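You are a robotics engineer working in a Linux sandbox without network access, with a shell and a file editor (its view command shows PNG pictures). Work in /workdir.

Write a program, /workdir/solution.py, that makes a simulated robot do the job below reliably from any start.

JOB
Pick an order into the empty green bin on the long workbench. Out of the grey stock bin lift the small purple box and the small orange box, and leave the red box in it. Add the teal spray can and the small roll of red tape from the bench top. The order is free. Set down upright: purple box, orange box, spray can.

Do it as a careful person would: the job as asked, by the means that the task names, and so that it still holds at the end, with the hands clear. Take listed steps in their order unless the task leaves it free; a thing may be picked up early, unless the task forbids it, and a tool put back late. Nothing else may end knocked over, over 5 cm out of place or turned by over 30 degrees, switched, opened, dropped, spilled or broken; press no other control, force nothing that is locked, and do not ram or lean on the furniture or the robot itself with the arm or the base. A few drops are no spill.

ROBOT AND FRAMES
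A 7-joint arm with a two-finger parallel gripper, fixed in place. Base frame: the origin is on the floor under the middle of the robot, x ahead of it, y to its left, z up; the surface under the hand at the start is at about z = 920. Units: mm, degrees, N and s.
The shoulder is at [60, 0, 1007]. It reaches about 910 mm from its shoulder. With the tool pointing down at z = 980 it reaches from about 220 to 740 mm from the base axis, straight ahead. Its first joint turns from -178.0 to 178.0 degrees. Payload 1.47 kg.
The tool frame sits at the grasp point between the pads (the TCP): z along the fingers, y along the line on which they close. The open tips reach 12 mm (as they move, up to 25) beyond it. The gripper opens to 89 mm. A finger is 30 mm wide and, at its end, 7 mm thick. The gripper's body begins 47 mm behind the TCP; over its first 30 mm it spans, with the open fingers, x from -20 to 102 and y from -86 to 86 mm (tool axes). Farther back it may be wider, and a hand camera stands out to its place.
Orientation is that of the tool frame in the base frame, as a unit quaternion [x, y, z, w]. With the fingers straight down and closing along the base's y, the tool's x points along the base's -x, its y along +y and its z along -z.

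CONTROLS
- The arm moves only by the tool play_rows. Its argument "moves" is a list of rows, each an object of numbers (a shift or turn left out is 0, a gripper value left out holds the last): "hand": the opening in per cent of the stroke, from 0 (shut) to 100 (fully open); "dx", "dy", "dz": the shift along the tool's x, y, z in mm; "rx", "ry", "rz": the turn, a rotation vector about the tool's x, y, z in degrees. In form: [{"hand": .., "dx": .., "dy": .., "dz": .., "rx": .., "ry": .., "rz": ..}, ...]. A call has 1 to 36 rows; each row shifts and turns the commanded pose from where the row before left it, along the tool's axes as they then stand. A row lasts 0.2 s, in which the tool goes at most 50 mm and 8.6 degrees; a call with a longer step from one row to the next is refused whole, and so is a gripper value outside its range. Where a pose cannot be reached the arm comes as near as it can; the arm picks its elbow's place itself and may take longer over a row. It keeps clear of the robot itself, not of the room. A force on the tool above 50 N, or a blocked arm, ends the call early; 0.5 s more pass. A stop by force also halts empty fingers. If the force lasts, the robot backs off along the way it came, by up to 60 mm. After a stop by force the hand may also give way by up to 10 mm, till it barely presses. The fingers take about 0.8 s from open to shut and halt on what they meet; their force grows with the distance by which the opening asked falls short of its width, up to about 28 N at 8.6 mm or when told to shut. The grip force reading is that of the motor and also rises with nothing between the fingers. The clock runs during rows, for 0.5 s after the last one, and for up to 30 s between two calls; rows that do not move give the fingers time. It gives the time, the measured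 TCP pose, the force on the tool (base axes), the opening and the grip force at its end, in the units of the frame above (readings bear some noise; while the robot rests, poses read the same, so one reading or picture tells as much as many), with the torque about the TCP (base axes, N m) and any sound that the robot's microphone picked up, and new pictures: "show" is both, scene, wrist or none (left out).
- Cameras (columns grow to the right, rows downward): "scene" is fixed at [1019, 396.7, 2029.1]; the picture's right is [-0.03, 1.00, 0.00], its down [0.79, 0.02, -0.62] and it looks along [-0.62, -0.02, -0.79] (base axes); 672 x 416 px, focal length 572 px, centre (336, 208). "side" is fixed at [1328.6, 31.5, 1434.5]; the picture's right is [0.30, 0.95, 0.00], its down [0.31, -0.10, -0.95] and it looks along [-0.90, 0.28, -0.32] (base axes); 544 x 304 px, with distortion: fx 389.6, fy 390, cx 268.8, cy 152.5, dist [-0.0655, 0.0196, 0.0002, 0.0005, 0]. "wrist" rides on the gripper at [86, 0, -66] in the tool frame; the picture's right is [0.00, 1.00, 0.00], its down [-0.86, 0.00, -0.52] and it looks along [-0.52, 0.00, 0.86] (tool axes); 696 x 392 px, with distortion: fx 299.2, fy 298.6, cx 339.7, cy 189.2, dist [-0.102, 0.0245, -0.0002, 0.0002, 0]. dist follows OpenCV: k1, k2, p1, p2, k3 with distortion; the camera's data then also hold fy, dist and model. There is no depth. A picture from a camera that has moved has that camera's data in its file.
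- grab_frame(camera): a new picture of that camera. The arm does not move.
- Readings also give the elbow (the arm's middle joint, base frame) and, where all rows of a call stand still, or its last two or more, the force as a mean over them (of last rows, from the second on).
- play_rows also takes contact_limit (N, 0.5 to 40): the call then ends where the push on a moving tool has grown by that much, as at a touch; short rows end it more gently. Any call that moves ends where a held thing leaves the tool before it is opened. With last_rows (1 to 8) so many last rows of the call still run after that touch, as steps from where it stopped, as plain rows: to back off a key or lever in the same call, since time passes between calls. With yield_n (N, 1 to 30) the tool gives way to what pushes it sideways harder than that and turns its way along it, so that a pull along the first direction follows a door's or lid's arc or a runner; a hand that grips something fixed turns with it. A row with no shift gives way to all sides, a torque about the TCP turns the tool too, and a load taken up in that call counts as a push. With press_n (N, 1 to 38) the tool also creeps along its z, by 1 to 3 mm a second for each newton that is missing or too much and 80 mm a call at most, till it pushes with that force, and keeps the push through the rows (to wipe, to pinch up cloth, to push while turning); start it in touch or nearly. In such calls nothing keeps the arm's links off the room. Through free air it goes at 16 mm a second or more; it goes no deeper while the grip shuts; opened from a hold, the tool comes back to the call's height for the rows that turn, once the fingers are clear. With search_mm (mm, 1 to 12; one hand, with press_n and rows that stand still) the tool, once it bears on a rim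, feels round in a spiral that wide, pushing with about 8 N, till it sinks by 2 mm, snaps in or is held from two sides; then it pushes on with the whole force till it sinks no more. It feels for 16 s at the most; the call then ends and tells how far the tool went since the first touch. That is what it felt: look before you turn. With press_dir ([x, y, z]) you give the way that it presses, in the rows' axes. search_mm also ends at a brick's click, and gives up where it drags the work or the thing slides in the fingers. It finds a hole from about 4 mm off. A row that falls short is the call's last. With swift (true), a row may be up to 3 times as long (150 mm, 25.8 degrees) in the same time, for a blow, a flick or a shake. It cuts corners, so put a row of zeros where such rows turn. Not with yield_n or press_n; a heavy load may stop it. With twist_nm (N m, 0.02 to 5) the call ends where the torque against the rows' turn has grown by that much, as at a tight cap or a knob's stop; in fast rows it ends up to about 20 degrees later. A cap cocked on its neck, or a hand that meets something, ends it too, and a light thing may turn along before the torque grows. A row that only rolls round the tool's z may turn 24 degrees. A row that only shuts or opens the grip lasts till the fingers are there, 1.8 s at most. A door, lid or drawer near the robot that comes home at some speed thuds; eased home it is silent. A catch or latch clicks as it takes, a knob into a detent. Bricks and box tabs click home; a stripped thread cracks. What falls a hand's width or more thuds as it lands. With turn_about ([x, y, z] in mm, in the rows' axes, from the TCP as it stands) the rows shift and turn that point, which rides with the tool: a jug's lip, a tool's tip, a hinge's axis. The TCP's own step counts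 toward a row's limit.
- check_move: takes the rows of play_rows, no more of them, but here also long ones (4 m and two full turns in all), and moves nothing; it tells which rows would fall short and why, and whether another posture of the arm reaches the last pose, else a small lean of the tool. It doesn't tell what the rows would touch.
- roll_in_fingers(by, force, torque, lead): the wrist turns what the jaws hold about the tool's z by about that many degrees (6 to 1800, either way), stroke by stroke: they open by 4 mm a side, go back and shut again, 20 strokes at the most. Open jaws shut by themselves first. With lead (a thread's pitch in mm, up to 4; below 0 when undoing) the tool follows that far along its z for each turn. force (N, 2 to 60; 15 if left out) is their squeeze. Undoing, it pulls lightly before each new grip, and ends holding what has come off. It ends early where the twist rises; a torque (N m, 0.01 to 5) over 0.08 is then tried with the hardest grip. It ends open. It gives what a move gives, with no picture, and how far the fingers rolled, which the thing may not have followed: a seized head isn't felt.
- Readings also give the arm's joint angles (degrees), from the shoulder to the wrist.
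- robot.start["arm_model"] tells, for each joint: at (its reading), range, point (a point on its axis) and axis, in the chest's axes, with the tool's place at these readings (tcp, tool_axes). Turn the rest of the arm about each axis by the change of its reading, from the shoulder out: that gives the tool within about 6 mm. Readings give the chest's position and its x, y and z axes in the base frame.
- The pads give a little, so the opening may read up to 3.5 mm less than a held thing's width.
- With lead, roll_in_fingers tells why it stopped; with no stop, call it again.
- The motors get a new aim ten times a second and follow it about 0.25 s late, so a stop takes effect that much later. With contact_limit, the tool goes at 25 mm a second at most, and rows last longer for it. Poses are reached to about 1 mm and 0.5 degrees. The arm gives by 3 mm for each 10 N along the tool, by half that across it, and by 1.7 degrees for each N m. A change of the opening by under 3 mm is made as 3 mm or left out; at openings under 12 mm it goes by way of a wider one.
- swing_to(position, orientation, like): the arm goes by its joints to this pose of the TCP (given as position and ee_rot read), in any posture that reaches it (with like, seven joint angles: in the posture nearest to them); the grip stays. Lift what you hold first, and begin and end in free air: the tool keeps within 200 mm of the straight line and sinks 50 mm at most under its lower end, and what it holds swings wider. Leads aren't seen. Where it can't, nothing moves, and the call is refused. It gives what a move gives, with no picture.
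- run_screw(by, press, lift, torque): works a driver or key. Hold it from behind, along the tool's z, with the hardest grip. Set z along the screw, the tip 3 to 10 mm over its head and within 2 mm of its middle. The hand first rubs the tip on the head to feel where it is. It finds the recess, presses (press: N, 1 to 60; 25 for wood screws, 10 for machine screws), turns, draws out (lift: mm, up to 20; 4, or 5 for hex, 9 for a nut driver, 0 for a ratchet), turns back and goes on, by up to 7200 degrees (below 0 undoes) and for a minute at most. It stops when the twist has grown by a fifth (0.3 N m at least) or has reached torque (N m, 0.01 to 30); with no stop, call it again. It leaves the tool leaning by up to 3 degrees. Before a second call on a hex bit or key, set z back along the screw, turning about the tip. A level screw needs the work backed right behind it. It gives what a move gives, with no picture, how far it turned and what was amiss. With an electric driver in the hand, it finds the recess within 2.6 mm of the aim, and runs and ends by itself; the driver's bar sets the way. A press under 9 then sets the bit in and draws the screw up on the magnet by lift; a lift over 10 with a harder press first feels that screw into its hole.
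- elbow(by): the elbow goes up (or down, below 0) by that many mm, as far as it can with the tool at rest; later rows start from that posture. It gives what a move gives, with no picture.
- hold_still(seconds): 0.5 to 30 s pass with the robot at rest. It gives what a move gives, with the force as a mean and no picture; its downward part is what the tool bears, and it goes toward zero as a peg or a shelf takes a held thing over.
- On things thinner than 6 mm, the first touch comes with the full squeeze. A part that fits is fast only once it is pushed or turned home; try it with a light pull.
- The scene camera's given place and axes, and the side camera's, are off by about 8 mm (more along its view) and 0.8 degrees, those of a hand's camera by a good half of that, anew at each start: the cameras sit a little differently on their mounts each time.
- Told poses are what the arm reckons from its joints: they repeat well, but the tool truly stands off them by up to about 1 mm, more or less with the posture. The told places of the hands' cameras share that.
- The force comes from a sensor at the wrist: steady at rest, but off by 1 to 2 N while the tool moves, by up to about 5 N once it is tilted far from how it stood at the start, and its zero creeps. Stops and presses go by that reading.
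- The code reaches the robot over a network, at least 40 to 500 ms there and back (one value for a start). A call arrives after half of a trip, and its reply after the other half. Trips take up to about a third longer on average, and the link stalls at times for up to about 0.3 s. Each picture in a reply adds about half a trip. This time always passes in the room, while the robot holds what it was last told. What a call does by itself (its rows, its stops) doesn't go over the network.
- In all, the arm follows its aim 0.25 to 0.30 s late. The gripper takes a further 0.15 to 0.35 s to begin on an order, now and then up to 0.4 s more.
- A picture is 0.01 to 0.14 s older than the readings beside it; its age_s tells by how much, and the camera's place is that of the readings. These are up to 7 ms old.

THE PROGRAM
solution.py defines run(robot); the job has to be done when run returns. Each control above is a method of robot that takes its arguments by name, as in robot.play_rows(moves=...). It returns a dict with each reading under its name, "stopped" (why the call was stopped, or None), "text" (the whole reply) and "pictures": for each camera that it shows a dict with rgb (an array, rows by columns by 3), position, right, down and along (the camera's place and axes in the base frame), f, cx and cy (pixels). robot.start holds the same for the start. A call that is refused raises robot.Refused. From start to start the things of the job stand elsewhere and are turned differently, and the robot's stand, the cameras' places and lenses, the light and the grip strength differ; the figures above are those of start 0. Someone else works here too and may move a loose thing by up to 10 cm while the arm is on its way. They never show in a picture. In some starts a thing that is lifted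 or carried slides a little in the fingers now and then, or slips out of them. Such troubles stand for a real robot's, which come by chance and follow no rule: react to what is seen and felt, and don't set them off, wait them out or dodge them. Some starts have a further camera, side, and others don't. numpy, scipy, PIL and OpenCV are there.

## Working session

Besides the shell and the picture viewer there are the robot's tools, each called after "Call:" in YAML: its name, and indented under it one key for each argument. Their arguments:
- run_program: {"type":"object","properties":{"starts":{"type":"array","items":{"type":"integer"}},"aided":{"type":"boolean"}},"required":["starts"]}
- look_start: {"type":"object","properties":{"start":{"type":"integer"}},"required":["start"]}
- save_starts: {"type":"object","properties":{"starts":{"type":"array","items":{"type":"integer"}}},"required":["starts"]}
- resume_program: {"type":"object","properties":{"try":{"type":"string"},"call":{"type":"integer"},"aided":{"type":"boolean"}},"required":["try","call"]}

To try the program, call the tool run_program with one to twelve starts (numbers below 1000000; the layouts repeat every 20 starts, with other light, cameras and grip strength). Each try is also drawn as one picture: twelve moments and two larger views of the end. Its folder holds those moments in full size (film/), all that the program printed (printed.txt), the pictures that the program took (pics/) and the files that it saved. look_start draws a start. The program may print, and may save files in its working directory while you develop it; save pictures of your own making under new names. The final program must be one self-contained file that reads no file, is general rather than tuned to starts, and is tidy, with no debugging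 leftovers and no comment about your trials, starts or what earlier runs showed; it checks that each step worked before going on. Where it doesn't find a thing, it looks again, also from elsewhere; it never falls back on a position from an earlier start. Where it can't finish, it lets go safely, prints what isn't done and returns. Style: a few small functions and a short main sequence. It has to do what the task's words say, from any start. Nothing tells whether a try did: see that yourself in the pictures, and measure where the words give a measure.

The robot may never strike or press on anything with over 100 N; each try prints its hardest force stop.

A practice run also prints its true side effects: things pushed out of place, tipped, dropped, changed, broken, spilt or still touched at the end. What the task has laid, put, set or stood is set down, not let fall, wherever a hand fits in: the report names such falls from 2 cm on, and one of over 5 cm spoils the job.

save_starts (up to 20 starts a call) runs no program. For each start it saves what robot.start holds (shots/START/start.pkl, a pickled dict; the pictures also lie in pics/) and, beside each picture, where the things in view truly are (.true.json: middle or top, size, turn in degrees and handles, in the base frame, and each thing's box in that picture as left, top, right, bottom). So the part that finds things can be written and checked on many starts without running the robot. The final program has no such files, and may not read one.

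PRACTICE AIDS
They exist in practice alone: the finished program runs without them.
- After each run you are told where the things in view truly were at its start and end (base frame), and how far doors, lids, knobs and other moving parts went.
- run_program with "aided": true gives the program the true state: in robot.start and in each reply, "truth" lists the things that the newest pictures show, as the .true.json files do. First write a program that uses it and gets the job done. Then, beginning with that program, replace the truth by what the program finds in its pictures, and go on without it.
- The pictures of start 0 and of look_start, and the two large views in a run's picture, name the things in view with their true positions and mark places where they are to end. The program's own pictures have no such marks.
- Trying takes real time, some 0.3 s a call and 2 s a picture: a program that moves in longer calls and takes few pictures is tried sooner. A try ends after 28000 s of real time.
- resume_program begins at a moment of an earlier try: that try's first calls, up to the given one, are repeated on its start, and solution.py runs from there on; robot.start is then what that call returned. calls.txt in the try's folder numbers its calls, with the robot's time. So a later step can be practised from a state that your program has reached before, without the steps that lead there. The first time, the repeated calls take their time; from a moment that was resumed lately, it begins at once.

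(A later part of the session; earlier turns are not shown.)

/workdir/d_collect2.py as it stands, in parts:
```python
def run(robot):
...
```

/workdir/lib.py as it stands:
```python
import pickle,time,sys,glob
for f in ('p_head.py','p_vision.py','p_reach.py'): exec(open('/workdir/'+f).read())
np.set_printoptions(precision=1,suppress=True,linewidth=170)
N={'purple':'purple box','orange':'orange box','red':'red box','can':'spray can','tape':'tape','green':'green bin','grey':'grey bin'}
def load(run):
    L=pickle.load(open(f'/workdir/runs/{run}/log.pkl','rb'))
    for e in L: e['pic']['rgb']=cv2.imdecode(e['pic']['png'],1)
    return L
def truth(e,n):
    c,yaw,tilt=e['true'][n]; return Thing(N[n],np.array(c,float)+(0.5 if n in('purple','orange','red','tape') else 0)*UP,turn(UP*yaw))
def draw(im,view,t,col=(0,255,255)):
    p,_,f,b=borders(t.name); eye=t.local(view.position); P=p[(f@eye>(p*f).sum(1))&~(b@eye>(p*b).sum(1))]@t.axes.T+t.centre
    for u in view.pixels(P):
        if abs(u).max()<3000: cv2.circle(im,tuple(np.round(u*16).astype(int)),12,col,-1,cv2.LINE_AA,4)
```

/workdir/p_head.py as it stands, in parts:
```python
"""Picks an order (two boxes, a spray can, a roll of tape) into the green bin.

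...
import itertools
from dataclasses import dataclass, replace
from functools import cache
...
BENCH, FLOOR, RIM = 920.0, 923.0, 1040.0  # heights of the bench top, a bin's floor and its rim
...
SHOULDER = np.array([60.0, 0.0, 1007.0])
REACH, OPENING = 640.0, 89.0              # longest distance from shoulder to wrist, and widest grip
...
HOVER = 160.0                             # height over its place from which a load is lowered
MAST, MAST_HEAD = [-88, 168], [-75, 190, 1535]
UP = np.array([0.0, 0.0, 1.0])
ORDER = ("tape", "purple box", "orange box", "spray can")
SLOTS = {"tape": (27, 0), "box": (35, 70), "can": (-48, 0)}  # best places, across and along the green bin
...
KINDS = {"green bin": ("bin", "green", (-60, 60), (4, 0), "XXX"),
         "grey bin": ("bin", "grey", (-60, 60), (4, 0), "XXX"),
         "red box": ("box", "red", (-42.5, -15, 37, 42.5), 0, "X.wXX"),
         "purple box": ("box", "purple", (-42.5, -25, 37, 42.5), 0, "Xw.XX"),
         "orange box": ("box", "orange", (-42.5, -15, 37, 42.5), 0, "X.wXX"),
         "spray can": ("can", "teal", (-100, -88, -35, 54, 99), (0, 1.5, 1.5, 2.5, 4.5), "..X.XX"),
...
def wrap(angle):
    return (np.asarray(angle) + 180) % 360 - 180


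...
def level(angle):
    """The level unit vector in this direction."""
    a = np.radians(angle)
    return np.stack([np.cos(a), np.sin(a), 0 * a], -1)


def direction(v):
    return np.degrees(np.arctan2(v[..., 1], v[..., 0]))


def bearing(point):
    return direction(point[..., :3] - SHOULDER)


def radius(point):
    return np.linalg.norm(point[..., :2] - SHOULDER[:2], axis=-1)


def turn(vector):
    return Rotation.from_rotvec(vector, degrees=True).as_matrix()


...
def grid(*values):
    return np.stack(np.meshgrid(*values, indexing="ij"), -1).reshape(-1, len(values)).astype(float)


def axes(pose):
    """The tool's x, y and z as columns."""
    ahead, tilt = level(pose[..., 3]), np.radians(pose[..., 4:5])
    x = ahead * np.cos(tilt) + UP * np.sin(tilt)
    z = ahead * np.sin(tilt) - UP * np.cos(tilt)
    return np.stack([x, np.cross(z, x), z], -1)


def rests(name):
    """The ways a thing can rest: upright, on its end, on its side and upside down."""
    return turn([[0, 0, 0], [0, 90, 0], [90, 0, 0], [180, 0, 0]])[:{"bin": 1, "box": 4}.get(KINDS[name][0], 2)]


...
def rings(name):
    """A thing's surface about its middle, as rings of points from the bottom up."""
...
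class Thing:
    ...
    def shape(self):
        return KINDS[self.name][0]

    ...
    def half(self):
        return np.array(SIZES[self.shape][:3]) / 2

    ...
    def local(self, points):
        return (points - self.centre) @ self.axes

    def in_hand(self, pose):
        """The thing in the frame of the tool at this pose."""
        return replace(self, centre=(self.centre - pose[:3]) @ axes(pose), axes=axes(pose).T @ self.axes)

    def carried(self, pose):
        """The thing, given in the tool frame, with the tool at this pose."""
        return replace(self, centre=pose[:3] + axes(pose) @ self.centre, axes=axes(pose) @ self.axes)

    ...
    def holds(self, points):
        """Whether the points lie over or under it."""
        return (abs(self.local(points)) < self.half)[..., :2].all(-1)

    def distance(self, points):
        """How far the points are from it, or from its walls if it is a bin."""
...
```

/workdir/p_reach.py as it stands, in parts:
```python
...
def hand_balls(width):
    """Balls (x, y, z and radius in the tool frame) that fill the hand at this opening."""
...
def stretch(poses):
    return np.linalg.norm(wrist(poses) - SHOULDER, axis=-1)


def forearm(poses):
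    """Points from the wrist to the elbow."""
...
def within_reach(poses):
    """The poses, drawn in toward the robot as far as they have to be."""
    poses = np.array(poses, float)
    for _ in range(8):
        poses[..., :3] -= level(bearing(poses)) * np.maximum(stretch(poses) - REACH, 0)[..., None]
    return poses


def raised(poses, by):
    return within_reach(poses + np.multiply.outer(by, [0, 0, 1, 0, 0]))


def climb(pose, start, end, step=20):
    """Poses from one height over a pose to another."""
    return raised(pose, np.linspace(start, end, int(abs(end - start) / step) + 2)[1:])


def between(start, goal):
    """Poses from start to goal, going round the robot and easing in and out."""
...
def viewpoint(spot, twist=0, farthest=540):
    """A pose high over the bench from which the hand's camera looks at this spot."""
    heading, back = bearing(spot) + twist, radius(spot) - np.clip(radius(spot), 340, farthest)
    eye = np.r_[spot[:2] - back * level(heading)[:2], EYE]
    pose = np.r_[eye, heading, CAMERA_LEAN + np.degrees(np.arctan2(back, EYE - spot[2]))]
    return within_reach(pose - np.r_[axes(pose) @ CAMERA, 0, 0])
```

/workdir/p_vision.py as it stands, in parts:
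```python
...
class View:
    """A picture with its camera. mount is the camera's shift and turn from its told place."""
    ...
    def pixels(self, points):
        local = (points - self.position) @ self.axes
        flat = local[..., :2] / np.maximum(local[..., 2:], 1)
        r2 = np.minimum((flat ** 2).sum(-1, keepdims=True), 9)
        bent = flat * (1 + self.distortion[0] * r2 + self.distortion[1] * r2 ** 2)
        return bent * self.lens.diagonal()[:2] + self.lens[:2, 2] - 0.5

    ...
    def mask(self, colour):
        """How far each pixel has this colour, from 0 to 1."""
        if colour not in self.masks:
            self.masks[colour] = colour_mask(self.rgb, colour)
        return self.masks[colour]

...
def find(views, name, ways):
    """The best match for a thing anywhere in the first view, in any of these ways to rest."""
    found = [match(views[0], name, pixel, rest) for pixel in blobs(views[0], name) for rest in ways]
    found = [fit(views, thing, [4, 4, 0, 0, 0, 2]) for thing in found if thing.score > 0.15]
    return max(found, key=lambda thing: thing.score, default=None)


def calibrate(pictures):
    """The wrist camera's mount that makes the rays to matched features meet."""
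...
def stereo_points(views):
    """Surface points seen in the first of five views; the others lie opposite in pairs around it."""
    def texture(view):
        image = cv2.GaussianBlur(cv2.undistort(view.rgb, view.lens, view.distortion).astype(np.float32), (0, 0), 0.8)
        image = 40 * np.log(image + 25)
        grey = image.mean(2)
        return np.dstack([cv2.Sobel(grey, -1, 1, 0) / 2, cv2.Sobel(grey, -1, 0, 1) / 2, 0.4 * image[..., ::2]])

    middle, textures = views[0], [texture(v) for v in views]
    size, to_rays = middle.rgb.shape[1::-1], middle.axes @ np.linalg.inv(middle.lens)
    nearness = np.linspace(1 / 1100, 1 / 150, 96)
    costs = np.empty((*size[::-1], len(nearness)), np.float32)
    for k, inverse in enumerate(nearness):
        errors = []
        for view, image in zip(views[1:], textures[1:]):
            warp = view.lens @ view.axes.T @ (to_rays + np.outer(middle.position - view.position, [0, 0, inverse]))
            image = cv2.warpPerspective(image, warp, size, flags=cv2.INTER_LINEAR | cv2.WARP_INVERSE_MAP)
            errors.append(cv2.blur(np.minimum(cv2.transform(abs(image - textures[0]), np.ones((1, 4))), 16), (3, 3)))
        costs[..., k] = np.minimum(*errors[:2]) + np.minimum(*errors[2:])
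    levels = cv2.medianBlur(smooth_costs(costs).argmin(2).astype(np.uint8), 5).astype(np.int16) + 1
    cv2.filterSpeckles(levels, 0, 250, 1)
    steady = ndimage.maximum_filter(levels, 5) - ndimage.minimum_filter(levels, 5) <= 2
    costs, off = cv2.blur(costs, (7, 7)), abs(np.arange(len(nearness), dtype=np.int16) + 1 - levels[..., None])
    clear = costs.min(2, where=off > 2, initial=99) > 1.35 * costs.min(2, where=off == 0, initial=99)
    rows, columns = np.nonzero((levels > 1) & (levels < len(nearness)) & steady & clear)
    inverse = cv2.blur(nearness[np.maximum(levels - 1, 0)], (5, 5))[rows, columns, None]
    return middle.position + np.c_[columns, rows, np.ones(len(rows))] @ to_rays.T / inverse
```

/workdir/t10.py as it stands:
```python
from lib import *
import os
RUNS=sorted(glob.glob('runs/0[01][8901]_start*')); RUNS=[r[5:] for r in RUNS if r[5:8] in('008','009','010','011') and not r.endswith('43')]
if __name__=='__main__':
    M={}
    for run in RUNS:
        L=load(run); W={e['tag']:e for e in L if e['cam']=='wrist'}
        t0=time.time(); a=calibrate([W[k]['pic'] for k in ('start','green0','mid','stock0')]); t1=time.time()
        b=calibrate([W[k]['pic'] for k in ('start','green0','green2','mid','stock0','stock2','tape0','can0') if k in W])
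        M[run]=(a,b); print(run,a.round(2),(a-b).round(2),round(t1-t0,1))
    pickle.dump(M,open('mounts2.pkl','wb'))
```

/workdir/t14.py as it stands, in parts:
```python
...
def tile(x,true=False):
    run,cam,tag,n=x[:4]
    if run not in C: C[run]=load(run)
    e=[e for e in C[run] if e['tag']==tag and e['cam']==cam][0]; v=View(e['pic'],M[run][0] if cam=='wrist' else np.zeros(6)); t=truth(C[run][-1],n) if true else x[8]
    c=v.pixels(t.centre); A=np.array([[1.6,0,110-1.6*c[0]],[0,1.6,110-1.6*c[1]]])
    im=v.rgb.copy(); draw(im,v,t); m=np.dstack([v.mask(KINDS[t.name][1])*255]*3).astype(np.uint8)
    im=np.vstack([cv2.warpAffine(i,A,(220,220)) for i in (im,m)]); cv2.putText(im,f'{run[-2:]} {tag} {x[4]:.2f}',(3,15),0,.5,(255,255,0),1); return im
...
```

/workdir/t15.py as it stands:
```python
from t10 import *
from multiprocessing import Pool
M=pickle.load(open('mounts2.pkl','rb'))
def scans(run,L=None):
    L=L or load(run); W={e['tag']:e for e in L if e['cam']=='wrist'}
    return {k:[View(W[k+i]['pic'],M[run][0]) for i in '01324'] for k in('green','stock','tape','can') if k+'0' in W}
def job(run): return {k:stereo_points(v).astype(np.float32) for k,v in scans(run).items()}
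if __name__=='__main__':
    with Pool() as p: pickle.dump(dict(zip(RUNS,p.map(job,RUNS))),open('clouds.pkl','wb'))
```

```bash
cd /workdir && cat > p_plan.py <<'E'


# ---------------------------------------------------------------- planning

def ranked(poses, costs, risk):
    """Yields costs and poses, the cheapest first and each orientation once; risks are added as needed."""
    roll, queue, given = abs(wrap(poses[:, 3] - bearing(poses))), [], set()
    costs = costs + roll / 60 + np.maximum(stretch(poses) - REACH + 20, 0) / 10
    waiting = [k for k in np.argsort(-costs) if roll[k] < 165]
    while waiting or queue:
        if queue and not (waiting and costs[waiting[-1]] < queue[0][0]):
            cost, k = heapq.heappop(queue)
            if tuple(poses[k, 3:]) not in given:
                given.add(tuple(poses[k, 3:]))
                yield cost, poses[k]
        else:
            batch, waiting[-40:] = waiting[-40:], []
            for cost, k in zip(costs[batch] + risk(poses[batch]), batch):
                if cost < np.inf:
                    heapq.heappush(queue, (cost, k))


def grip_width(load):
    """How wide a thing, given in the tool frame, is between the pads."""
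    return 2 * load.half[np.argmax(abs(load.axes[1]))]


def open_width(load):
    return min(grip_width(load) + 16, OPENING)


def turns_needed(shape, up):
    """How many quarter turns in the hand set a thing upright; up is given in its own axes."""
    if shape == "tape" or up[2] > 0.98:
        return 0
    return 2 if up[2] < -0.7 or shape == "box" and abs(up[1]) > 0.7 else 1


class Bench:
    """What is known of the bench: the things of the job, and surface points of all the rest."""

    def __init__(self):
        self.things, self.points = {}, np.zeros((0, 3))
        self.update()

    def update(self, things=(), points=()):
        self.things.update({thing.name: thing for thing in things})
        points = np.vstack([self.points, *points])
        for thing in self.things.values():
            points = points[(thing.distance(points) > 20) & ~(thing.holds(points) & (points[:, 2] < RIM + 20))]
        self.points = points
        self.clutter = cKDTree(points[points[:, 2] > BENCH + 35])
        self.bare = cKDTree(points[abs(points[:, 2] - BENCH) < 12, :2])

    def contents(self):
        """The things of the order that are in the green bin."""
        return [thing for thing in self.things.values()
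                if thing.name in ORDER and self.things["green bin"].holds(thing.centre) and thing.centre[2] < RIM]

    def room(self, points, skip=None, limit=100):
        """How far the points are from everything but the thing to skip."""
        known = [thing.distance(points) for thing in self.things.values() if thing.name != skip]
        return np.min([np.minimum(self.clutter.query(points, distance_upper_bound=limit)[0], limit), *known], 0)

    def gaps(self, poses, balls, skip=None):
        """The least room at each pose round the forearm and the balls, which ride with the tool."""
        points = np.hstack([poses[:, None, :3] + balls[..., :3] @ axes(poses).swapaxes(1, 2), forearm(poses)])
        radii = np.c_[np.broadcast_to(balls[..., 3], (len(poses), balls.shape[-2])), np.full((len(poses), 6), 50)]
        mast = np.minimum(np.linalg.norm(points[..., :2] - MAST, axis=-1) - 30,
                          np.linalg.norm(points - MAST_HEAD, axis=-1) - 110)
        return np.min([self.room(points, skip) - radii, 4 * (points[..., 2] - radii - BENCH),
                       np.interp(mast - radii, [-100, 60], [0, 50])], axis=(0, 2))

    def risk(self, poses, *sweeps):
        """The cost of passing close by things. A sweep is balls, their heights over the poses and a thing to skip."""
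        gaps = np.where(stretch(poses) < REACH + 1, 12.0, 0)
        for balls, heights, skip in sweeps:
            for height in heights:
                left = gaps > 0
                mine = balls[left] if balls.ndim > 2 else balls
                gaps[left] = np.minimum(gaps[left], self.gaps(raised(poses[left], height), mine, skip))
        return np.where(gaps > 0, (12 - gaps) ** 2 / 15, np.inf)

    def routes(self, start, goal, hover, load):
        """Yields ways to a height over the goal, the best first, as three legs: up, across and down."""
        balls = np.vstack([hand_balls(grip_width(load)), load.balls()]) if load else hand_balls(OPENING)
        lowest, ways = min(start[2], goal[2] + hover), []
        for height in np.arange(lowest - 50 * (lowest > 1200), max(lowest, 1400) + 1, 25):
            across = between(raised(start, height - start[2]), raised(goal, height - goal[2]))
            gap = self.gaps(across, balls, load and load.name).min()
            detour = abs(height - start[2]) + abs(height - goal[2] - hover)
            if gap > 0:
                ways.append((detour / 40 - height / 1000 + max(45 - gap, 0) ** 2 / 15, height, across))
        for _, height, across in sorted(ways)[:4]:
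            yield climb(start, 0, height - start[2]), across, climb(goal, height - goal[2], hover)

    def grasps(self, thing):
        """Yields ways to take hold of a thing, with their costs."""
        standing = thing.shape != "box" and abs(thing.axes[2, 2]) > 0.7
        sides = thing.axes.T[(abs(thing.axes[2]) < 0.35) & (2 * thing.half < OPENING)]
        headings = np.arange(0, 360, 10) if standing else np.add.outer(direction(sides), [90, -90]).ravel()
        shifts = [0] if standing or thing.shape == "tape" else np.arange(-2, 3) * thing.half.max() / 4
        deepest = min(thing.height - 23, 35)
        shift, rise, heading, tilt = grid(shifts, np.arange(0, 31, 3), headings, np.arange(-60, 81, 5)).T
        points = thing.centre + level(heading) * shift[:, None] + UP * (thing.height / 2 - deepest + rise[:, None])
        off_best = abs(thing.local(points)[:, 2] - 50) if thing.shape == "can" and not standing else abs(shift)
        lining = thing.balls()
        resting = np.minimum(self.room(lining[:, :3], thing.name), lining[:, 2] - BENCH)
        lining[:, 3] = np.minimum(lining[:, 3], resting - 10)

        def risk(poses):
            load, balls = thing.in_hand(poses[0]), np.tile(lining, (len(poses), 1, 1))
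            balls[..., :3] = (balls[..., :3] - poses[:, None, :3]) @ axes(poses)
            return self.risk(poses, (hand_balls(open_width(load)), SWEEP, None),
                             (hand_balls(grip_width(load)), [0], thing.name), (balls, SWEEP[1:], thing.name))

        costs = rise / 3 + abs(tilt) / 10 + off_best / 6
        return ranked(np.c_[points, heading, tilt][rise < deepest + 9], costs[rise < deepest + 9], risk)

    def bin_spots(self, load):
        """Spots on the green bin's floor, their costs, and the headings from which to choose."""
        box, flat = self.things["green bin"], grid(np.arange(-60, 61, 4), np.arange(-112, 113, 7))
        side = sum(box.local(thing.centre)[0] for thing in self.contents() if thing.name != load.name)
        across = flat[:, 0] * np.sign(side) if side else abs(flat[:, 0])
        costs = np.linalg.norm(np.c_[across, abs(flat[:, 1])] - SLOTS[load.shape], axis=1) / 8
        spots = box.centre * [1, 1, 0] + flat @ box.axes[:, :2].T + UP * FLOOR
        return spots, costs, direction(box.axes[:, 0]) + np.arange(0, 360, 90 if load.shape == "box" else 15)

    def bare_spots(self, load):
        """The same for free spots on the bench top, where a thing can be put down to be taken anew."""
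        spots = grid(np.arange(-520, 641, 30), np.arange(-580, 581, 30), [BENCH])
        around = spots[:, None, :2] + (level(np.arange(0, 360, 30))[:, :2] * [[[30]], [[70]]]).reshape(-1, 2)
        spots = spots[(self.bare.query(around)[0].max(1) < 20) & (abs(radius(spots) - 460) < 160)]
        costs = 10 - self.room(spots + 70 * UP, load.name, 150) / 15 + abs(radius(spots) - 450) / 50
        return spots, costs, np.arange(0, 360, 15)

    def places(self, load, start, worst=np.inf):
        """Yields tool poses at which to set a load down, with their costs: in the bin, or on the way there."""
        sweeps = ((hand_balls(open_width(load)), SWEEP, load.name), (hand_balls(grip_width(load)), [0], load.name),
                  (load.balls(), SWEEP + 4, load.name))
        options = []
        for own_up, parked in itertools.product(np.r_[np.eye(3), -np.eye(3)], (False, True)):
            up, turns = load.axes @ own_up, turns_needed(load.shape, own_up)
            tilt, price = np.degrees(np.arctan2(up[0], -up[2])), 25 * (turns + parked)
            if abs(up[1]) < 0.5 and -65 < tilt < 95 and (parked or not turns) and price < worst:
                spots, costs, headings = self.bare_spots(load) if parked else self.bin_spots(load)
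                free = np.flatnonzero(self.room(spots + 12 * UP, load.name) > 30)
                k, heading = grid(free, headings).T
                poses = np.c_[spots[k.astype(int)] + UP * (abs(own_up) @ load.half), heading, np.full(len(k), tilt)]
                poses[:, :3] -= axes(poses) @ load.centre
                way = np.linalg.norm(poses[:, :2] - start[:2], axis=1) / 200 + abs(wrap(heading - start[3])) / 200
                options.append(np.c_[poses, price + costs[k.astype(int)] + way])
        options = np.vstack([np.zeros((0, 6)), *options])
        options = options[options[:, 5] < worst]
        return ranked(options[:, :5], options[:, 5], lambda poses: self.risk(poses, *sweeps))
E
sed -i 's/^MAST, MAST_HEAD.*/SWEEP = np.array([0, 20, 45, 75, 110, 150])  # heights at which a way down or up is checked\n&/' p_head.py
cat > p_job.py <<'E'


# ---------------------------------------------------------------- moving and looking

class Setback(Exception):
    """A step did not work out."""


class Arm:
    def __init__(self, robot):
        self.robot, self.reply = robot, robot.start

    @property
    def width(self):
        return self.reply["gripper_width"]

    @property
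    def pose(self):
        _, closing, fingers = Rotation.from_quat(self.reply["ee_rot"]).as_matrix().T
        heading = direction(closing) + 90
        return np.r_[self.reply["position"], heading, np.degrees(np.arctan2(fingers @ level(heading), -fingers[2]))]

    def rows(self, poses):
        places = np.vstack([self.reply["position"], poses[:, :3]])
        turns = Rotation.from_matrix([Rotation.from_quat(self.reply["ee_rot"]).as_matrix(), *axes(poses)])
        back = turns[:-1].inv()
        steps = np.c_[back.apply(np.diff(places, axis=0)), (back * turns[1:]).as_rotvec(degrees=True)]
        return [dict(zip(("dx", "dy", "dz", "rx", "ry", "rz"), map(float, step))) for step in steps]

    def can_follow(self, *legs):
        poses = np.vstack(legs)
        some = poses[np.linspace(0, len(poses) - 1, min(len(poses), 36)).round().astype(int)]
        return "would fall short" not in self.robot.check_move(moves=self.rows(some))["text"]

    def follow(self, poses, **guard):
        """Moves through the poses. With a guard it may stop at a touch, and tells whether it did."""
        for part in np.array_split(poses, len(poses) // 35 + 1):
            self.reply = self.robot.play_rows(moves=self.rows(part) + [{"dx": 0.0}], **guard)
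            if self.reply["stopped"] and guard:
                return True
            if self.reply["stopped"] or np.linalg.norm(self.pose[:3] - part[-1, :3]) > 10:
                raise Setback(self.reply["stopped"] or "the arm fell short")
        return False

    def grip(self, width):
        self.reply = self.robot.play_rows(moves=[{"hand": min(width / OPENING, 1) * 100.0}, {"dx": 0.0}])

    def picture(self, camera="wrist"):
        return self.robot.grab_frame(camera=camera)["pictures"][camera]


class Picker(Arm):
    """The arm, with what it knows of the bench and what it holds."""

    def __init__(self, robot):
        super().__init__(robot)
        self.bench, self.mount, self.glances, self.load = Bench(), np.zeros(6), [], None

    def view(self):
        return View(self.picture(), self.mount)

    def travel(self, goal, hover=0):
        for legs in self.bench.routes(self.pose, goal, hover, self.load):
            if self.can_follow(*legs):
                for leg in legs:
                    if abs(leg[-1] - self.pose).max() > 2:
                        self.follow(leg)
                return
        raise Setback("no way there")

    def look_at(self, spot, twist=0, farthest=540, steps=np.zeros((0, 3))):
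        """Views of a spot from high above, and from these steps aside (in the tool's axes)."""
        twists = np.arange(-60, 91, 30)
        poses = np.array([viewpoint(spot, t, farthest) for t in twists])
        gaps = self.bench.gaps(poses, hand_balls(OPENING))
        for pose in poses[np.argsort(abs(twists - twist) / 6 - np.minimum(gaps, 40))]:
            stops = within_reach(pose + np.c_[steps @ axes(pose).T, np.zeros((len(steps), 2))])
            if any(self.can_follow(*legs, stops) for legs in self.bench.routes(self.pose, pose, 0, self.load)):
                self.travel(pose)
                views = [self.view()]
                for stop in stops:
                    self.follow(between(self.pose, stop))
                    views.append(self.view())
                return views
        raise Setback("no way to a viewpoint")

    def survey(self):
        """Glances along the bench, and works out from that how the hand's camera is mounted."""
        pictures = [self.robot.start["pictures"]["wrist"]]
        pictures += [self.look_at(station(angle), twist)[0].picture for angle, twist in ((85, -30), (45, 0), (0, 60))]
        self.mount = calibrate(pictures)
        self.glances = [View(picture, self.mount) for picture in pictures]

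    def likely_spots(self, name):
        """Yields where a thing was last, where any camera seems to show it, and then spots all along the bench."""
        if name in self.bench.things:
            yield self.bench.things[name].centre
        views = self.glances + [View(self.picture(c)) for c in self.robot.start["pictures"] if c != "wrist"]
        found = [find([view], name, rests(name)[:3]) for view in views]
        yield from (t.centre for t in sorted(filter(None, found), key=lambda t: -t.score) if t.score > 0.3)
        yield from map(station, range(-50, 111, 40))

    def scan(self, spot, name):
        """Takes in the clutter round a spot, this thing, and those not yet known; tells whether it saw this one."""
        steps = 35 * np.array([[0, 1, 0], [0, -1, 0], [-0.86, 0, -0.52], [0.86, 0, 0.52]])
        views = self.look_at(np.r_[spot[:2], BENCH], 0, 400 if name == "spray can" else 540, steps)
        found = [recognise(views, other) for other in KINDS if other == name or other not in self.bench.things]
        found = [t for t in found if t and (t.name == name or np.linalg.norm((t.centre - spot)[:2]) < 180)]
        self.bench.update(map(self.settled, found), [stereo_points(views)])
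        return any(thing.name == name for thing in found)

    def settled(self, thing):
        return thing

    def seek(self, name):
        tried = []
        for spot in self.likely_spots(name):
            if 200 < radius(spot) < 1000 and all(np.linalg.norm((spot - old)[:2]) > 100 for old in tried):
                tried.append(spot)
                with suppress(Setback):
                    if self.scan(spot, name):
                        return
        raise Setback("it was not found")

    def choose_grasp(self, thing):
        """The grasp that, with the place it leads to, costs least."""
        best, worst, tried = None, 100, set()
        for cost, grasp in self.bench.grasps(thing):
            load = thing.in_hand(grasp)
            hold = tuple(np.r_[load.centre / 10, load.axes[:, 2] * 20].round())
            if cost > worst - 1:
                break
            if hold in tried:
                continue
            more, place = next(self.bench.places(load, grasp, worst - cost), (np.inf, None))
            if cost + more >= worst:
                tried.add(hold)
            elif any(self.can_follow(*legs, grasp) for legs in self.bench.routes(self.pose, grasp, 100, None)):
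                best, worst = grasp, cost + more
                tried.add(hold)
        return best
E
```

```text
(no output)
```

```bash
cd /workdir && python - <<'E'
s=open('p_vision.py').read()
s=s.replace("""    return middle.position + np.c_[columns, rows, np.ones(len(rows))] @ to_rays.T / inverse""","""    points = middle.position + np.c_[columns, rows, np.ones(len(rows))] @ to_rays.T / inverse
    cells, counts = np.unique(np.round(points / 8) * 8, axis=0, return_counts=True)
    return cells[(counts >= 3) & (radius(cells) > 230)]
""")
open('p_vision.py','w').write(s)
s=open('p_plan.py').read()
s=s.replace("""            points = points[(thing.distance(points) > 20) & ~(thing.holds(points) & (points[:, 2] < RIM + 20))]
""","""            points = points[(thing.distance(points) > 20) & ~thing.holds(points)]
""").replace("""                if thing.name in ORDER and self.things["green bin"].holds(thing.centre) and thing.centre[2] < RIM]""","""                if thing.name in ORDER and self.things["green bin"].holds(thing.centre)]""")
open('p_plan.py','w').write(s)
s=open('p_head.py').read()
s=s.replace('''        """Whether the points lie over or under it."""
        return (abs(self.local(points)) < self.half)[..., :2].all(-1)''','''        """Whether the points lie within it, or just over or under it."""
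        return (abs(self.local(points)) < self.half + 20 * UP).all(-1)''').replace("from dataclasses","from contextlib import suppress\nfrom dataclasses")
open('p_head.py','w').write(s)
E
sed -i "s/('p_head.py','p_vision.py','p_reach.py')/('p_head.py','p_vision.py','p_reach.py','p_plan.py','p_job.py')/" lib.py
export OMP_NUM_THREADS=1; time python t15.py
cat > t22.py <<'E'
from t10 import *
from multiprocessing import Pool
C=pickle.load(open('clouds.pkl','rb'))
def bench(run):
    L=load(run); b=Bench(); T={n:truth(L[-1],n) for n in N if n in L[-1]['true']}
    if run.endswith('start2'):
        T['can'].axes=turn(UP*(direction(-T['can'].centre)))@rests('spray can')[1]
        import t15; T['can']=find(t15.scans(run,L)['can'],'spray can',rests('spray can'))
    b.update(T.values(),C[run].values()); return b
def job(run):
    b=bench(run); out=[run]
    class P(Picker):
        def __init__(s): s.bench=b
        pose=np.array([300,300,1350,45,30.])
        def can_follow(s,*a): return True
    for n in ORDER:
        if n not in b.things: continue
        t=b.things[n]; t0=time.time(); g=P().choose_grasp(t); t1=time.time()
        if g is None: out.append(f'  {n} NO GRASP {t1-t0:.1f}s'); continue
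        ld=t.in_hand(g); c,p=next(b.places(ld,g)); t2=time.time(); r=next(b.routes(raised(g,25),p,HOVER,ld),None); t3=time.time()
        gap=min(b.gaps(raised(g[None],h),hand_balls(open_width(ld)))[0] for h in SWEEP)
        new=ld.carried(p); b.update([new])
        out.append(f'  {n[:6]:6} r{radius(g):.0f} dep {t.centre[2]+t.height/2-g[2]:.0f} roll {wrap(g[3]-bearing(g)):.0f} tilt {g[4]:.0f} gap {gap:.0f} | c {c:.1f} uv {b.things["green bin"].local(new.centre)[:2].round()} roll {wrap(p[3]-bearing(p)):.0f} tilt {p[4]:.0f} H {r and r[1][-1,2]-p[2]+FLOOR:.0f} t {t1-t0:.1f} {t2-t1:.1f} {t3-t2:.1f}')
    return '\n'.join(out)
if __name__=='__main__':
    with Pool() as p: print('\n'.join(p.map(job,[r for r in RUNS if len(sys.argv)<2 or r.split('start')[1] in sys.argv[1:]],1)))
E
time python t22.py
```

```text
008_start2
  tape   r364 dep -4 roll -84 tilt 0 gap 8 | c 2.1 uv [-28.  -0.] roll -2 tilt 0 H 1095 t 0.5 0.1 0.1
  purple r497 dep 8 roll -40 tilt 0 gap 8 | c 3.6 uv [-36.  70.] roll 18 tilt 0 H 1098 t 1.5 0.2 0.1
  orange r597 dep 8 roll -51 tilt 0 gap 8 | c 5.3 uv [-36. -70.] roll 37 tilt 0 H 1098 t 1.7 0.1 0.2
  spray can NO GRASP 0.8s
008_start6
  tape   r481 dep -4 roll -71 tilt 0 gap 7 | c 1.8 uv [28.  0.] roll -9 tilt 0 H 1095 t 0.5 0.1 0.1
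  purple r507 dep 8 roll -32 tilt 0 gap 8 | c 2.8 uv [ 36. -70.] roll 9 tilt 0 H 1098 t 1.2 0.1 0.1
  orange r594 dep 8 roll -44 tilt -5 gap 8 | c 4.6 uv [36. 70.] roll 32 tilt -5 H 1098 t 2.1 0.2 0.2
  spray can NO GRASP 3.0s
009_start41
  tape   r431 dep -4 roll 99 tilt 0 gap 8 | c 2.8 uv [28.  0.] roll 0 tilt 0 H 1095 t 0.6 0.1 0.1
  purple r507 dep 8 roll -32 tilt 0 gap 8 | c 2.2 uv [ 36. -70.] roll -8 tilt 0 H 1098 t 1.3 0.3 0.1
  orange r594 dep 8 roll -44 tilt -5 gap 8 | c 3.7 uv [36. 70.] roll 8 tilt -5 H 1098 t 1.9 0.2 0.1
  spray  r679 dep 32 roll 1 tilt 20 gap 8 | c 0.7 uv [-48.   0.] roll 0 tilt 20 H 1095 t 0.4 0.1 0.0
009_start45
  tape   r237 dep -4 roll -0 tilt 0 gap 8 | c 2.4 uv [28.  0.] roll 15 tilt 0 H 1095 t 0.4 0.1 0.1
  purple r427 dep 8 roll -33 tilt 0 gap 8 | c 3.8 uv [ 36. -70.] roll 37 tilt 0 H 1098 t 1.8 0.1 0.1
  orange r516 dep 8 roll -46 tilt 0 gap 8 | c 5.4 uv [36. 70.] roll 52 tilt 0 H 1173 t 2.1 0.1 0.2
  spray  r583 dep 35 roll -5 tilt 0 gap 8 | c 1.8 uv [-48.  -0.] roll 8 tilt 0 H 1095 t 0.3 0.1 0.0
009_start49
  tape   r450 dep -4 roll -81 tilt 0 gap 7 | c 1.7 uv [-28.   0.] roll -11 tilt 0 H 1095 t 0.6 0.1 0.1
  purple r466 dep 8 roll -36 tilt -5 gap 8 | c 2.7 uv [-36.  70.] roll 8 tilt -5 H 1098 t 1.6 0.1 0.1
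  orange r560 dep 8 roll -48 tilt 0 gap 8 | c 4.4 uv [-36. -70.] roll 31 tilt 0 H 1098 t 1.8 0.2 0.1
  spray  r559 dep 35 roll 1 tilt 0 gap 8 | c 0.8 uv [48. -0.] roll 1 tilt 0 H 1095 t 0.2 0.1 0.0
010_start51
  tape   r400 dep -4 roll -34 tilt 0 gap 8 | c 2.4 uv [28.  0.] roll 5 tilt 0 H 1095 t 0.4 0.1 0.1
  purple r567 dep 8 roll -41 tilt -5 gap 8 | c 3.5 uv [ 36. -70.] roll 9 tilt -5 H 1098 t 1.8 0.2 0.1
  orange r668 dep 5 roll -50 tilt 20 gap 8 | c 5.2 uv [36. 70.] roll 30 tilt 20 H 1098 t 2.0 0.1 0.2
  spray  r635 dep 35 roll -1 tilt 5 gap 8 | c 1.6 uv [-48.  -0.] roll 1 tilt 5 H 1095 t 0.3 0.1 0.1
010_start52
  tape   r372 dep -4 roll -28 tilt 0 gap 8 | c 1.5 uv [28. -0.] roll 4 tilt 0 H 1095 t 0.3 0.2 0.1
  purple r535 dep 8 roll -37 tilt 0 gap 8 | c 2.5 uv [ 36. -70.] roll -6 tilt 0 H 1098 t 1.3 0.2 0.1
  orange r629 dep 8 roll -47 tilt 5 gap 8 | c 4.1 uv [36. 70.] roll 14 tilt 5 H 1098 t 1.5 0.1 0.1
  spray  r653 dep 35 roll -2 tilt 10 gap 8 | c 1.1 uv [-48.   0.] roll 3 tilt 10 H 1095 t 0.2 0.1 0.0
010_start53
  tape   r470 dep -4 roll 21 tilt 0 gap 7 | c 2.5 uv [-28.   0.] roll 13 tilt 0 H 1095 t 0.8 0.2 0.1
  purple r507 dep 8 roll -32 tilt 0 gap 8 | c 3.9 uv [-36.  70.] roll 35 tilt 0 H 1098 t 2.0 0.2 0.2
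  orange r594 dep 8 roll -44 tilt -5 gap 8 | c 5.6 uv [-36. -70.] roll 50 tilt -5 H 1123 t 2.6 0.2 0.3
  spray  r625 dep 35 roll -1 tilt 5 gap 8 | c 2.0 uv [48.  0.] roll 6 tilt 5 H 1095 t 0.4 0.1 0.1
010_start55
  tape   r311 dep -4 roll -2 tilt 0 gap 8 | c 2.7 uv [-24.  -0.] roll 46 tilt 0 H 1095 t 0.6 0.2 0.1
  purple r482 dep 8 roll -28 tilt 5 gap 8 | c 4.8 uv [-36.  70.] roll 93 tilt 5 H 1098 t 3.4 0.3 0.2
  orange r561 dep 8 roll -40 tilt 0 gap 8 | c 5.6 uv [-36. -70.] roll 92 tilt 0 H 1098 t 2.4 0.2 0.2
  spray  r805 dep 35 roll -35 tilt 75 gap 8 | c 1.8 uv [48.  0.] roll -7 tilt 75 H 1120 t 1.1 0.2 0.1
010_start57
  tape   r424 dep -4 roll 7 tilt 0 gap 8 | c 2.4 uv [28.  0.] roll 50 tilt 0 H 1095 t 0.3 0.1 0.1
  purple r567 dep 8 roll -41 tilt -5 gap 8 | c 4.5 uv [ 36. -70.] roll 79 tilt -5 H 1098 t 2.8 0.2 0.1
  orange r668 dep 8 roll -50 tilt 15 gap 7 | c 5.8 uv [16. 84.] roll -10 tilt 15 H 1098 t 2.5 0.2 0.1
  spray  r653 dep 35 roll 3 tilt 15 gap 7 | c 1.3 uv [-48.  -0.] roll -5 tilt 15 H 1095 t 0.2 0.1 0.0
011_start40
  tape   r626 dep -7 roll -67 tilt -5 gap 8 | c 2.0 uv [28. -0.] roll -3 tilt -5 H 1095 t 0.8 0.2 0.1
  purple r606 dep 8 roll -38 tilt 0 gap 8 | c 2.7 uv [ 36. -70.] roll 1 tilt 0 H 1098 t 1.0 0.2 0.1
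  orange r700 dep 5 roll -47 tilt 25 gap 7 | c 5.4 uv [36. 70.] roll 22 tilt 25 H 1098 t 1.8 0.1 0.1
  spray  r694 dep 32 roll -4 tilt 20 gap 8 | c 1.3 uv [-48.   0.] roll -5 tilt 20 H 1095 t 0.4 0.1 0.0
011_start44
  tape   r479 dep -4 roll 1 tilt 0 gap 8 | c 3.5 uv [-24.  -0.] roll -40 tilt 0 H 1095 t 0.6 0.2 0.1
  purple r567 dep 8 roll -41 tilt 5 gap 8 | c 4.7 uv [-36.  70.] roll -87 tilt 5 H 1098 t 3.4 0.2 0.1
  orange r668 dep 5 roll -50 tilt 20 gap 8 | c 5.5 uv [-36. -70.] roll -86 tilt 20 H 1098 t 2.6 0.1 0.1
  spray  r626 dep 35 roll -4 tilt 10 gap 8 | c 1.5 uv [48.  0.] roll 0 tilt 10 H 1095 t 0.3 0.1 0.1
011_start47
  tape   r587 dep -4 roll -5 tilt 0 gap 8 | c 1.9 uv [-28.  -0.] roll 7 tilt 0 H 1095 t 0.4 0.1 0.1
  purple r606 dep 8 roll -38 tilt 0 gap 8 | c 2.9 uv [-36.  70.] roll -3 tilt 0 H 1098 t 1.2 0.2 0.1
  orange r700 dep 5 roll -47 tilt 25 gap 7 | c 5.5 uv [-36. -70.] roll 17 tilt 25 H 1098 t 1.9 0.2 0.2
  spray  r698 dep 32 roll -3 tilt 20 gap 8 | c 1.2 uv [48. -0.] roll 6 tilt 20 H 1095 t 0.4 0.2 0.1
011_start48
  tape   r385 dep -4 roll -13 tilt 0 gap 8 | c 1.7 uv [-28.   0.] roll 4 tilt 0 H 1095 t 0.3 0.1 0.1
  purple r577 dep 8 roll -34 tilt 0 gap 8 | c 2.3 uv [-36.  70.] roll -3 tilt 0 H 1098 t 1.0 0.2 0.1
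  orange r665 dep 8 roll -44 tilt 15 gap 7 | c 4.7 uv [-36. -70.] roll 11 tilt 15 H 1098 t 1.8 0.1 0.1
  spray  r769 dep 26 roll 1 tilt 35 gap 7 | c 1.4 uv [48. -0.] roll 3 tilt 35 H 1095 t 0.9 0.1 0.0
011_start50
  tape   r425 dep -4 roll 91 tilt 0 gap 8 | c 3.7 uv [28.  0.] roll -41 tilt 0 H 1095 t 0.7 0.1 0.1
  purple r497 dep 8 roll -40 tilt 0 gap 8 | c 4.3 uv [ 36. -70.] roll -75 tilt 0 H 1098 t 1.8 0.1 0.1
  orange r597 dep 8 roll -51 tilt 0 gap 8 | c 5.0 uv [36. 70.] roll -68 tilt 0 H 1098 t 1.8 0.1 0.1
  spray  r636 dep 35 roll -0 tilt 10 gap 8 | c 1.5 uv [-48.  -0.] roll -1 tilt 10 H 1095 t 0.3 0.1 0.0
011_start54
  tape   r317 dep -4 roll 24 tilt 0 gap 8 | c 2.4 uv [28.  0.] roll 48 tilt 0 H 1095 t 0.4 0.1 0.1
  purple r497 dep 8 roll -40 tilt 0 gap 8 | c 4.4 uv [ 36. -70.] roll 77 tilt 0 H 1098 t 1.9 0.1 0.1
  orange r597 dep 8 roll -51 tilt 0 gap 8 | c 5.3 uv [36. 70.] roll 81 tilt 0 H 1098 t 1.8 0.2 0.1
  spray  r674 dep 35 roll 3 tilt 15 gap 7 | c 2.0 uv [-48.  -0.] roll -8 tilt 15 H 1095 t 0.3 0.1 0.0
011_start56
  tape   r252 dep -4 roll 1 tilt 0 gap 8 | c 1.6 uv [28. -0.] roll -3 tilt 0 H 1095 t 0.4 0.2 0.1
  purple r466 dep 8 roll -36 tilt -5 gap 8 | c 2.5 uv [ 36. -70.] roll 1 tilt -5 H 1098 t 1.9 0.2 0.1
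  orange r560 dep 8 roll -48 tilt 0 gap 8 | c 4.2 uv [36. 70.] roll 23 tilt 0 H 1098 t 1.8 0.2 0.2
  spray  r588 dep 35 roll 3 tilt 0 gap 8 | c 0.9 uv [-48.   0.] roll -5 tilt 0 H 1095 t 0.3 0.2 0.0
011_start58
  tape   r418 dep -4 roll 89 tilt 0 gap 7 | c 2.5 uv [24. -0.] roll -22 tilt 0 H 1095 t 0.7 0.1 0.1
  purple r535 dep 8 roll -37 tilt 0 gap 8 | c 4.1 uv [ 36. -70.] roll -72 tilt 0 H 1098 t 2.4 0.2 0.1
  orange r629 dep 8 roll -47 tilt 5 gap 8 | c 5.0 uv [36. 70.] roll -65 tilt 5 H 1098 t 1.7 0.1 0.1
  spray  r711 dep 32 roll 4 tilt 20 gap 8 | c 1.4 uv [-48.  -0.] roll 1 tilt 20 H 1095 t 0.6 0.1 0.1
011_start59
  tape   r527 dep -7 roll -90 tilt 0 gap 4 | c 1.9 uv [-28.   0.] roll -66 tilt 0 H 1095 t 0.8 0.1 0.1
  purple r606 dep 8 roll -38 tilt 0 gap 8 | c 4.2 uv [-36.  70.] roll 84 tilt 0 H 1098 t 2.0 0.2 0.1
  orange r700 dep 5 roll -47 tilt 25 gap 7 | c 5.8 uv [-16. -84.] roll -5 tilt 25 H 1098 t 2.1 0.2 0.1
  spray  r742 dep 29 roll 1 tilt 25 gap 8 | c 1.5 uv [48.  0.] roll 3 tilt 25 H 1095 t 0.8 0.1 0.1
real	2m3.044s
user	3m32.932s
sys	0m11.901s

real	1m0.717s
user	1m56.435s
sys	0m0.393s
```

```bash
cd /workdir && cat > t23.py <<'E'
from t22 import *
def top(b,c,sc=1.4,R=300,pose=None,w=82):
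    im=np.full((int(2*R*sc),int(2*R*sc),3),255,np.uint8)
    px=lambda p:tuple(np.round([(R-(p[1]-c[1]))*sc,(R-(p[0]-c[0]))*sc]).astype(int))
    P=b.points[np.argsort(b.points[:,2])]
    for p in P:
        col=cv2.applyColorMap(np.uint8([[np.clip((p[2]-900)/300*255,0,255)]]),cv2.COLORMAP_JET)[0,0]
        if p[2]>BENCH+35: cv2.circle(im,px(p),3,col.tolist(),-1)
        elif abs(p[2]-BENCH)<12: cv2.circle(im,px(p),1,(190,190,190),-1)
    for t in b.things.values():
        for p in rings(t.name).reshape(-1,3)@t.axes.T+t.centre: cv2.circle(im,px(p),2,(0,0,0),-1)
    cv2.line(im,px(c),px(SHOULDER),(0,0,0),1)
    if pose is not None:
        for q in hand_balls(w): cv2.circle(im,px(pose[:3]+axes(pose)@q[:3]),int(q[3]*sc),(255,0,255),1)
    return im
if __name__=='__main__':
  ims=[]
  for run in ('008_start2','008_start6','010_start55'):
    b=bench(run); t=b.things['spray can']; print(run,t.centre,radius(t.centre),bearing(t.centre),t.axes[:,2],direction(t.axes[:,2]))
    g=list(itertools.islice(b.grasps(t),5)); print(g)
    ims.append(top(b,t.centre,sc=1.,R=260,pose=g[0][1] if g else None))
  cv2.imwrite('v/s.png',np.hstack(ims))
E
python t23.py
```

```text
008_start2 [659.1 563.1 953. ] 822.192203757213 43.22482621951209 [0.5 0.9 0. ] 58.44229730699595
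[]
008_start6 [ 778.  549. 1020.] 903.8390343418456 37.402394537655674 [0. 0. 1.] 0.0
[]
010_start55 [ 720.  461. 1020.] 805.0596251210217 34.93371577224734 [0. 0. 1.] 0.0
[(np.float64(9.275413347431389), array([ 720.,  461., 1085.,    0.,   75.])), (np.float64(9.442080014098059), array([ 720.,  461., 1085.,  350.,   75.])), (np.float64(9.56927657532884), array([ 720.,  461., 1091.,   20.,   45.])), (np.float64(10.089814377217845), array([ 720.,  461., 1094.,   20.,   50.])), (np.float64(10.256481043884536), array([ 720.,  461., 1094.,   10.,   50.]))]
```

View /workdir/v/s.png

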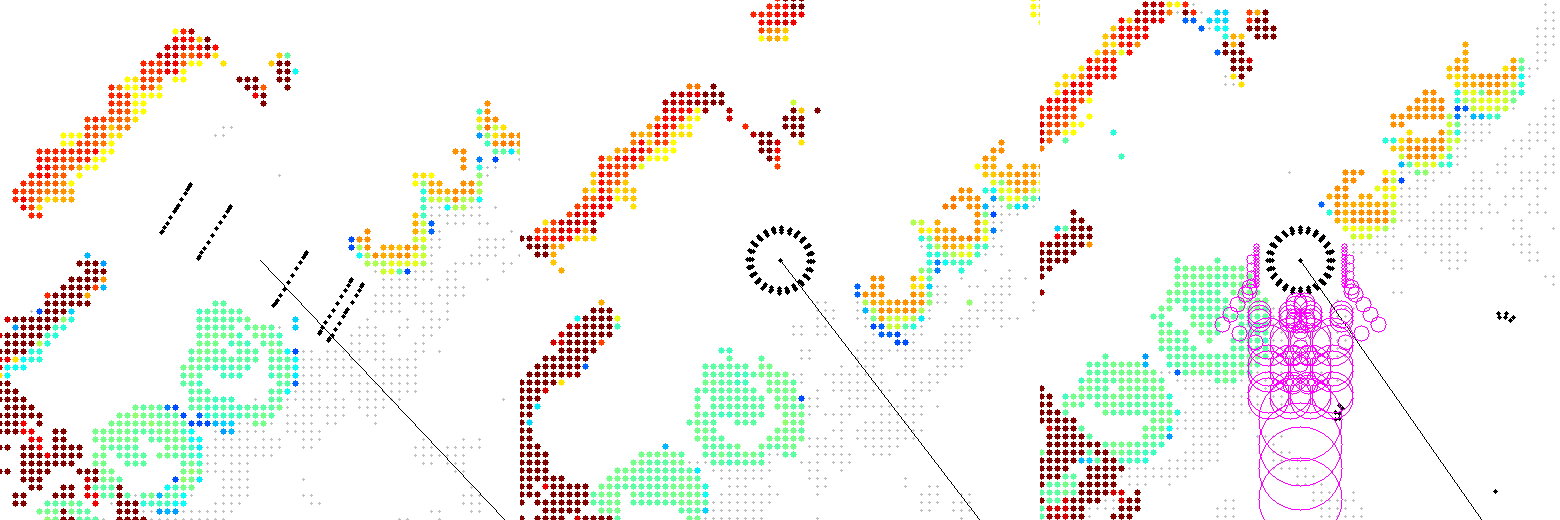

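```bash
cd /workdir && cat > t24.py <<'E'
from t23 import *
import t15
ims=[]
for run in ('008_start2','008_start6'):
    L=load(run); V=t15.scans(run,L)['can']; b=bench(run); t=b.things['spray can']; print(L[-1]['true']['can'],t.score)
    im=V[0].rgb[:,:,::-1].copy(); u=V[0].pixels(t.centre).astype(int); print(u)
    im2=im.copy(); draw(im2,V[0],t); m=np.dstack([(V[0].mask('teal')*255).astype(np.uint8)]*3)
    x,y=u[0]-100,max(u[1]-80,0); ims.append(cv2.resize(np.hstack([i[y:y+160,x:x+200] for i in (im,im2,m)]),None,fx=2.4,fy=2.4))
    if run.endswith('6'):
        for tilt in (60,65,70,75,80,85,90):
            row=[]
            for h in (25,30,35,40,45,50):
              for z in (1085,):
                p=np.array([[*t.centre[:2],z,h,tilt]]); row.append((round(stretch(p)[0]),round(min(b.gaps(raised(p,k),hand_balls(82))[0] for k in SWEEP))))
            print(tilt,row)
cv2.imwrite('v/s.png',np.vstack(ims))
E
python t24.py
```

```text
(array([659., 561., 953.]), 148.0, 90) 0.586130373071338
[337 186]
(array([ 778.,  549., 1020.]), -85.0, 0) 0.0
[339 188]
60 [(670, -5), (667, -4), (666, -4), (666, -10), (667, -14), (670, -18)]
65 [(662, -5), (659, -2), (658, -5), (658, -9), (659, -12), (662, -15)]
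70 [(656, -3), (653, -4), (652, -2), (652, -6), (653, -12), (656, -14)]
75 [(652, -4), (650, -3), (649, -3), (649, -7), (650, -14), (652, -17)]
80 [(651, -14), (650, -16), (649, -16), (649, -16), (650, -14), (651, -17)]
85 [(652, -27), (651, -29), (652, -30), (652, -29), (651, -27), (652, -24)]
90 [(655, -37), (656, -38), (657, -38), (657, -38), (656, -37), (655, -34)]
```

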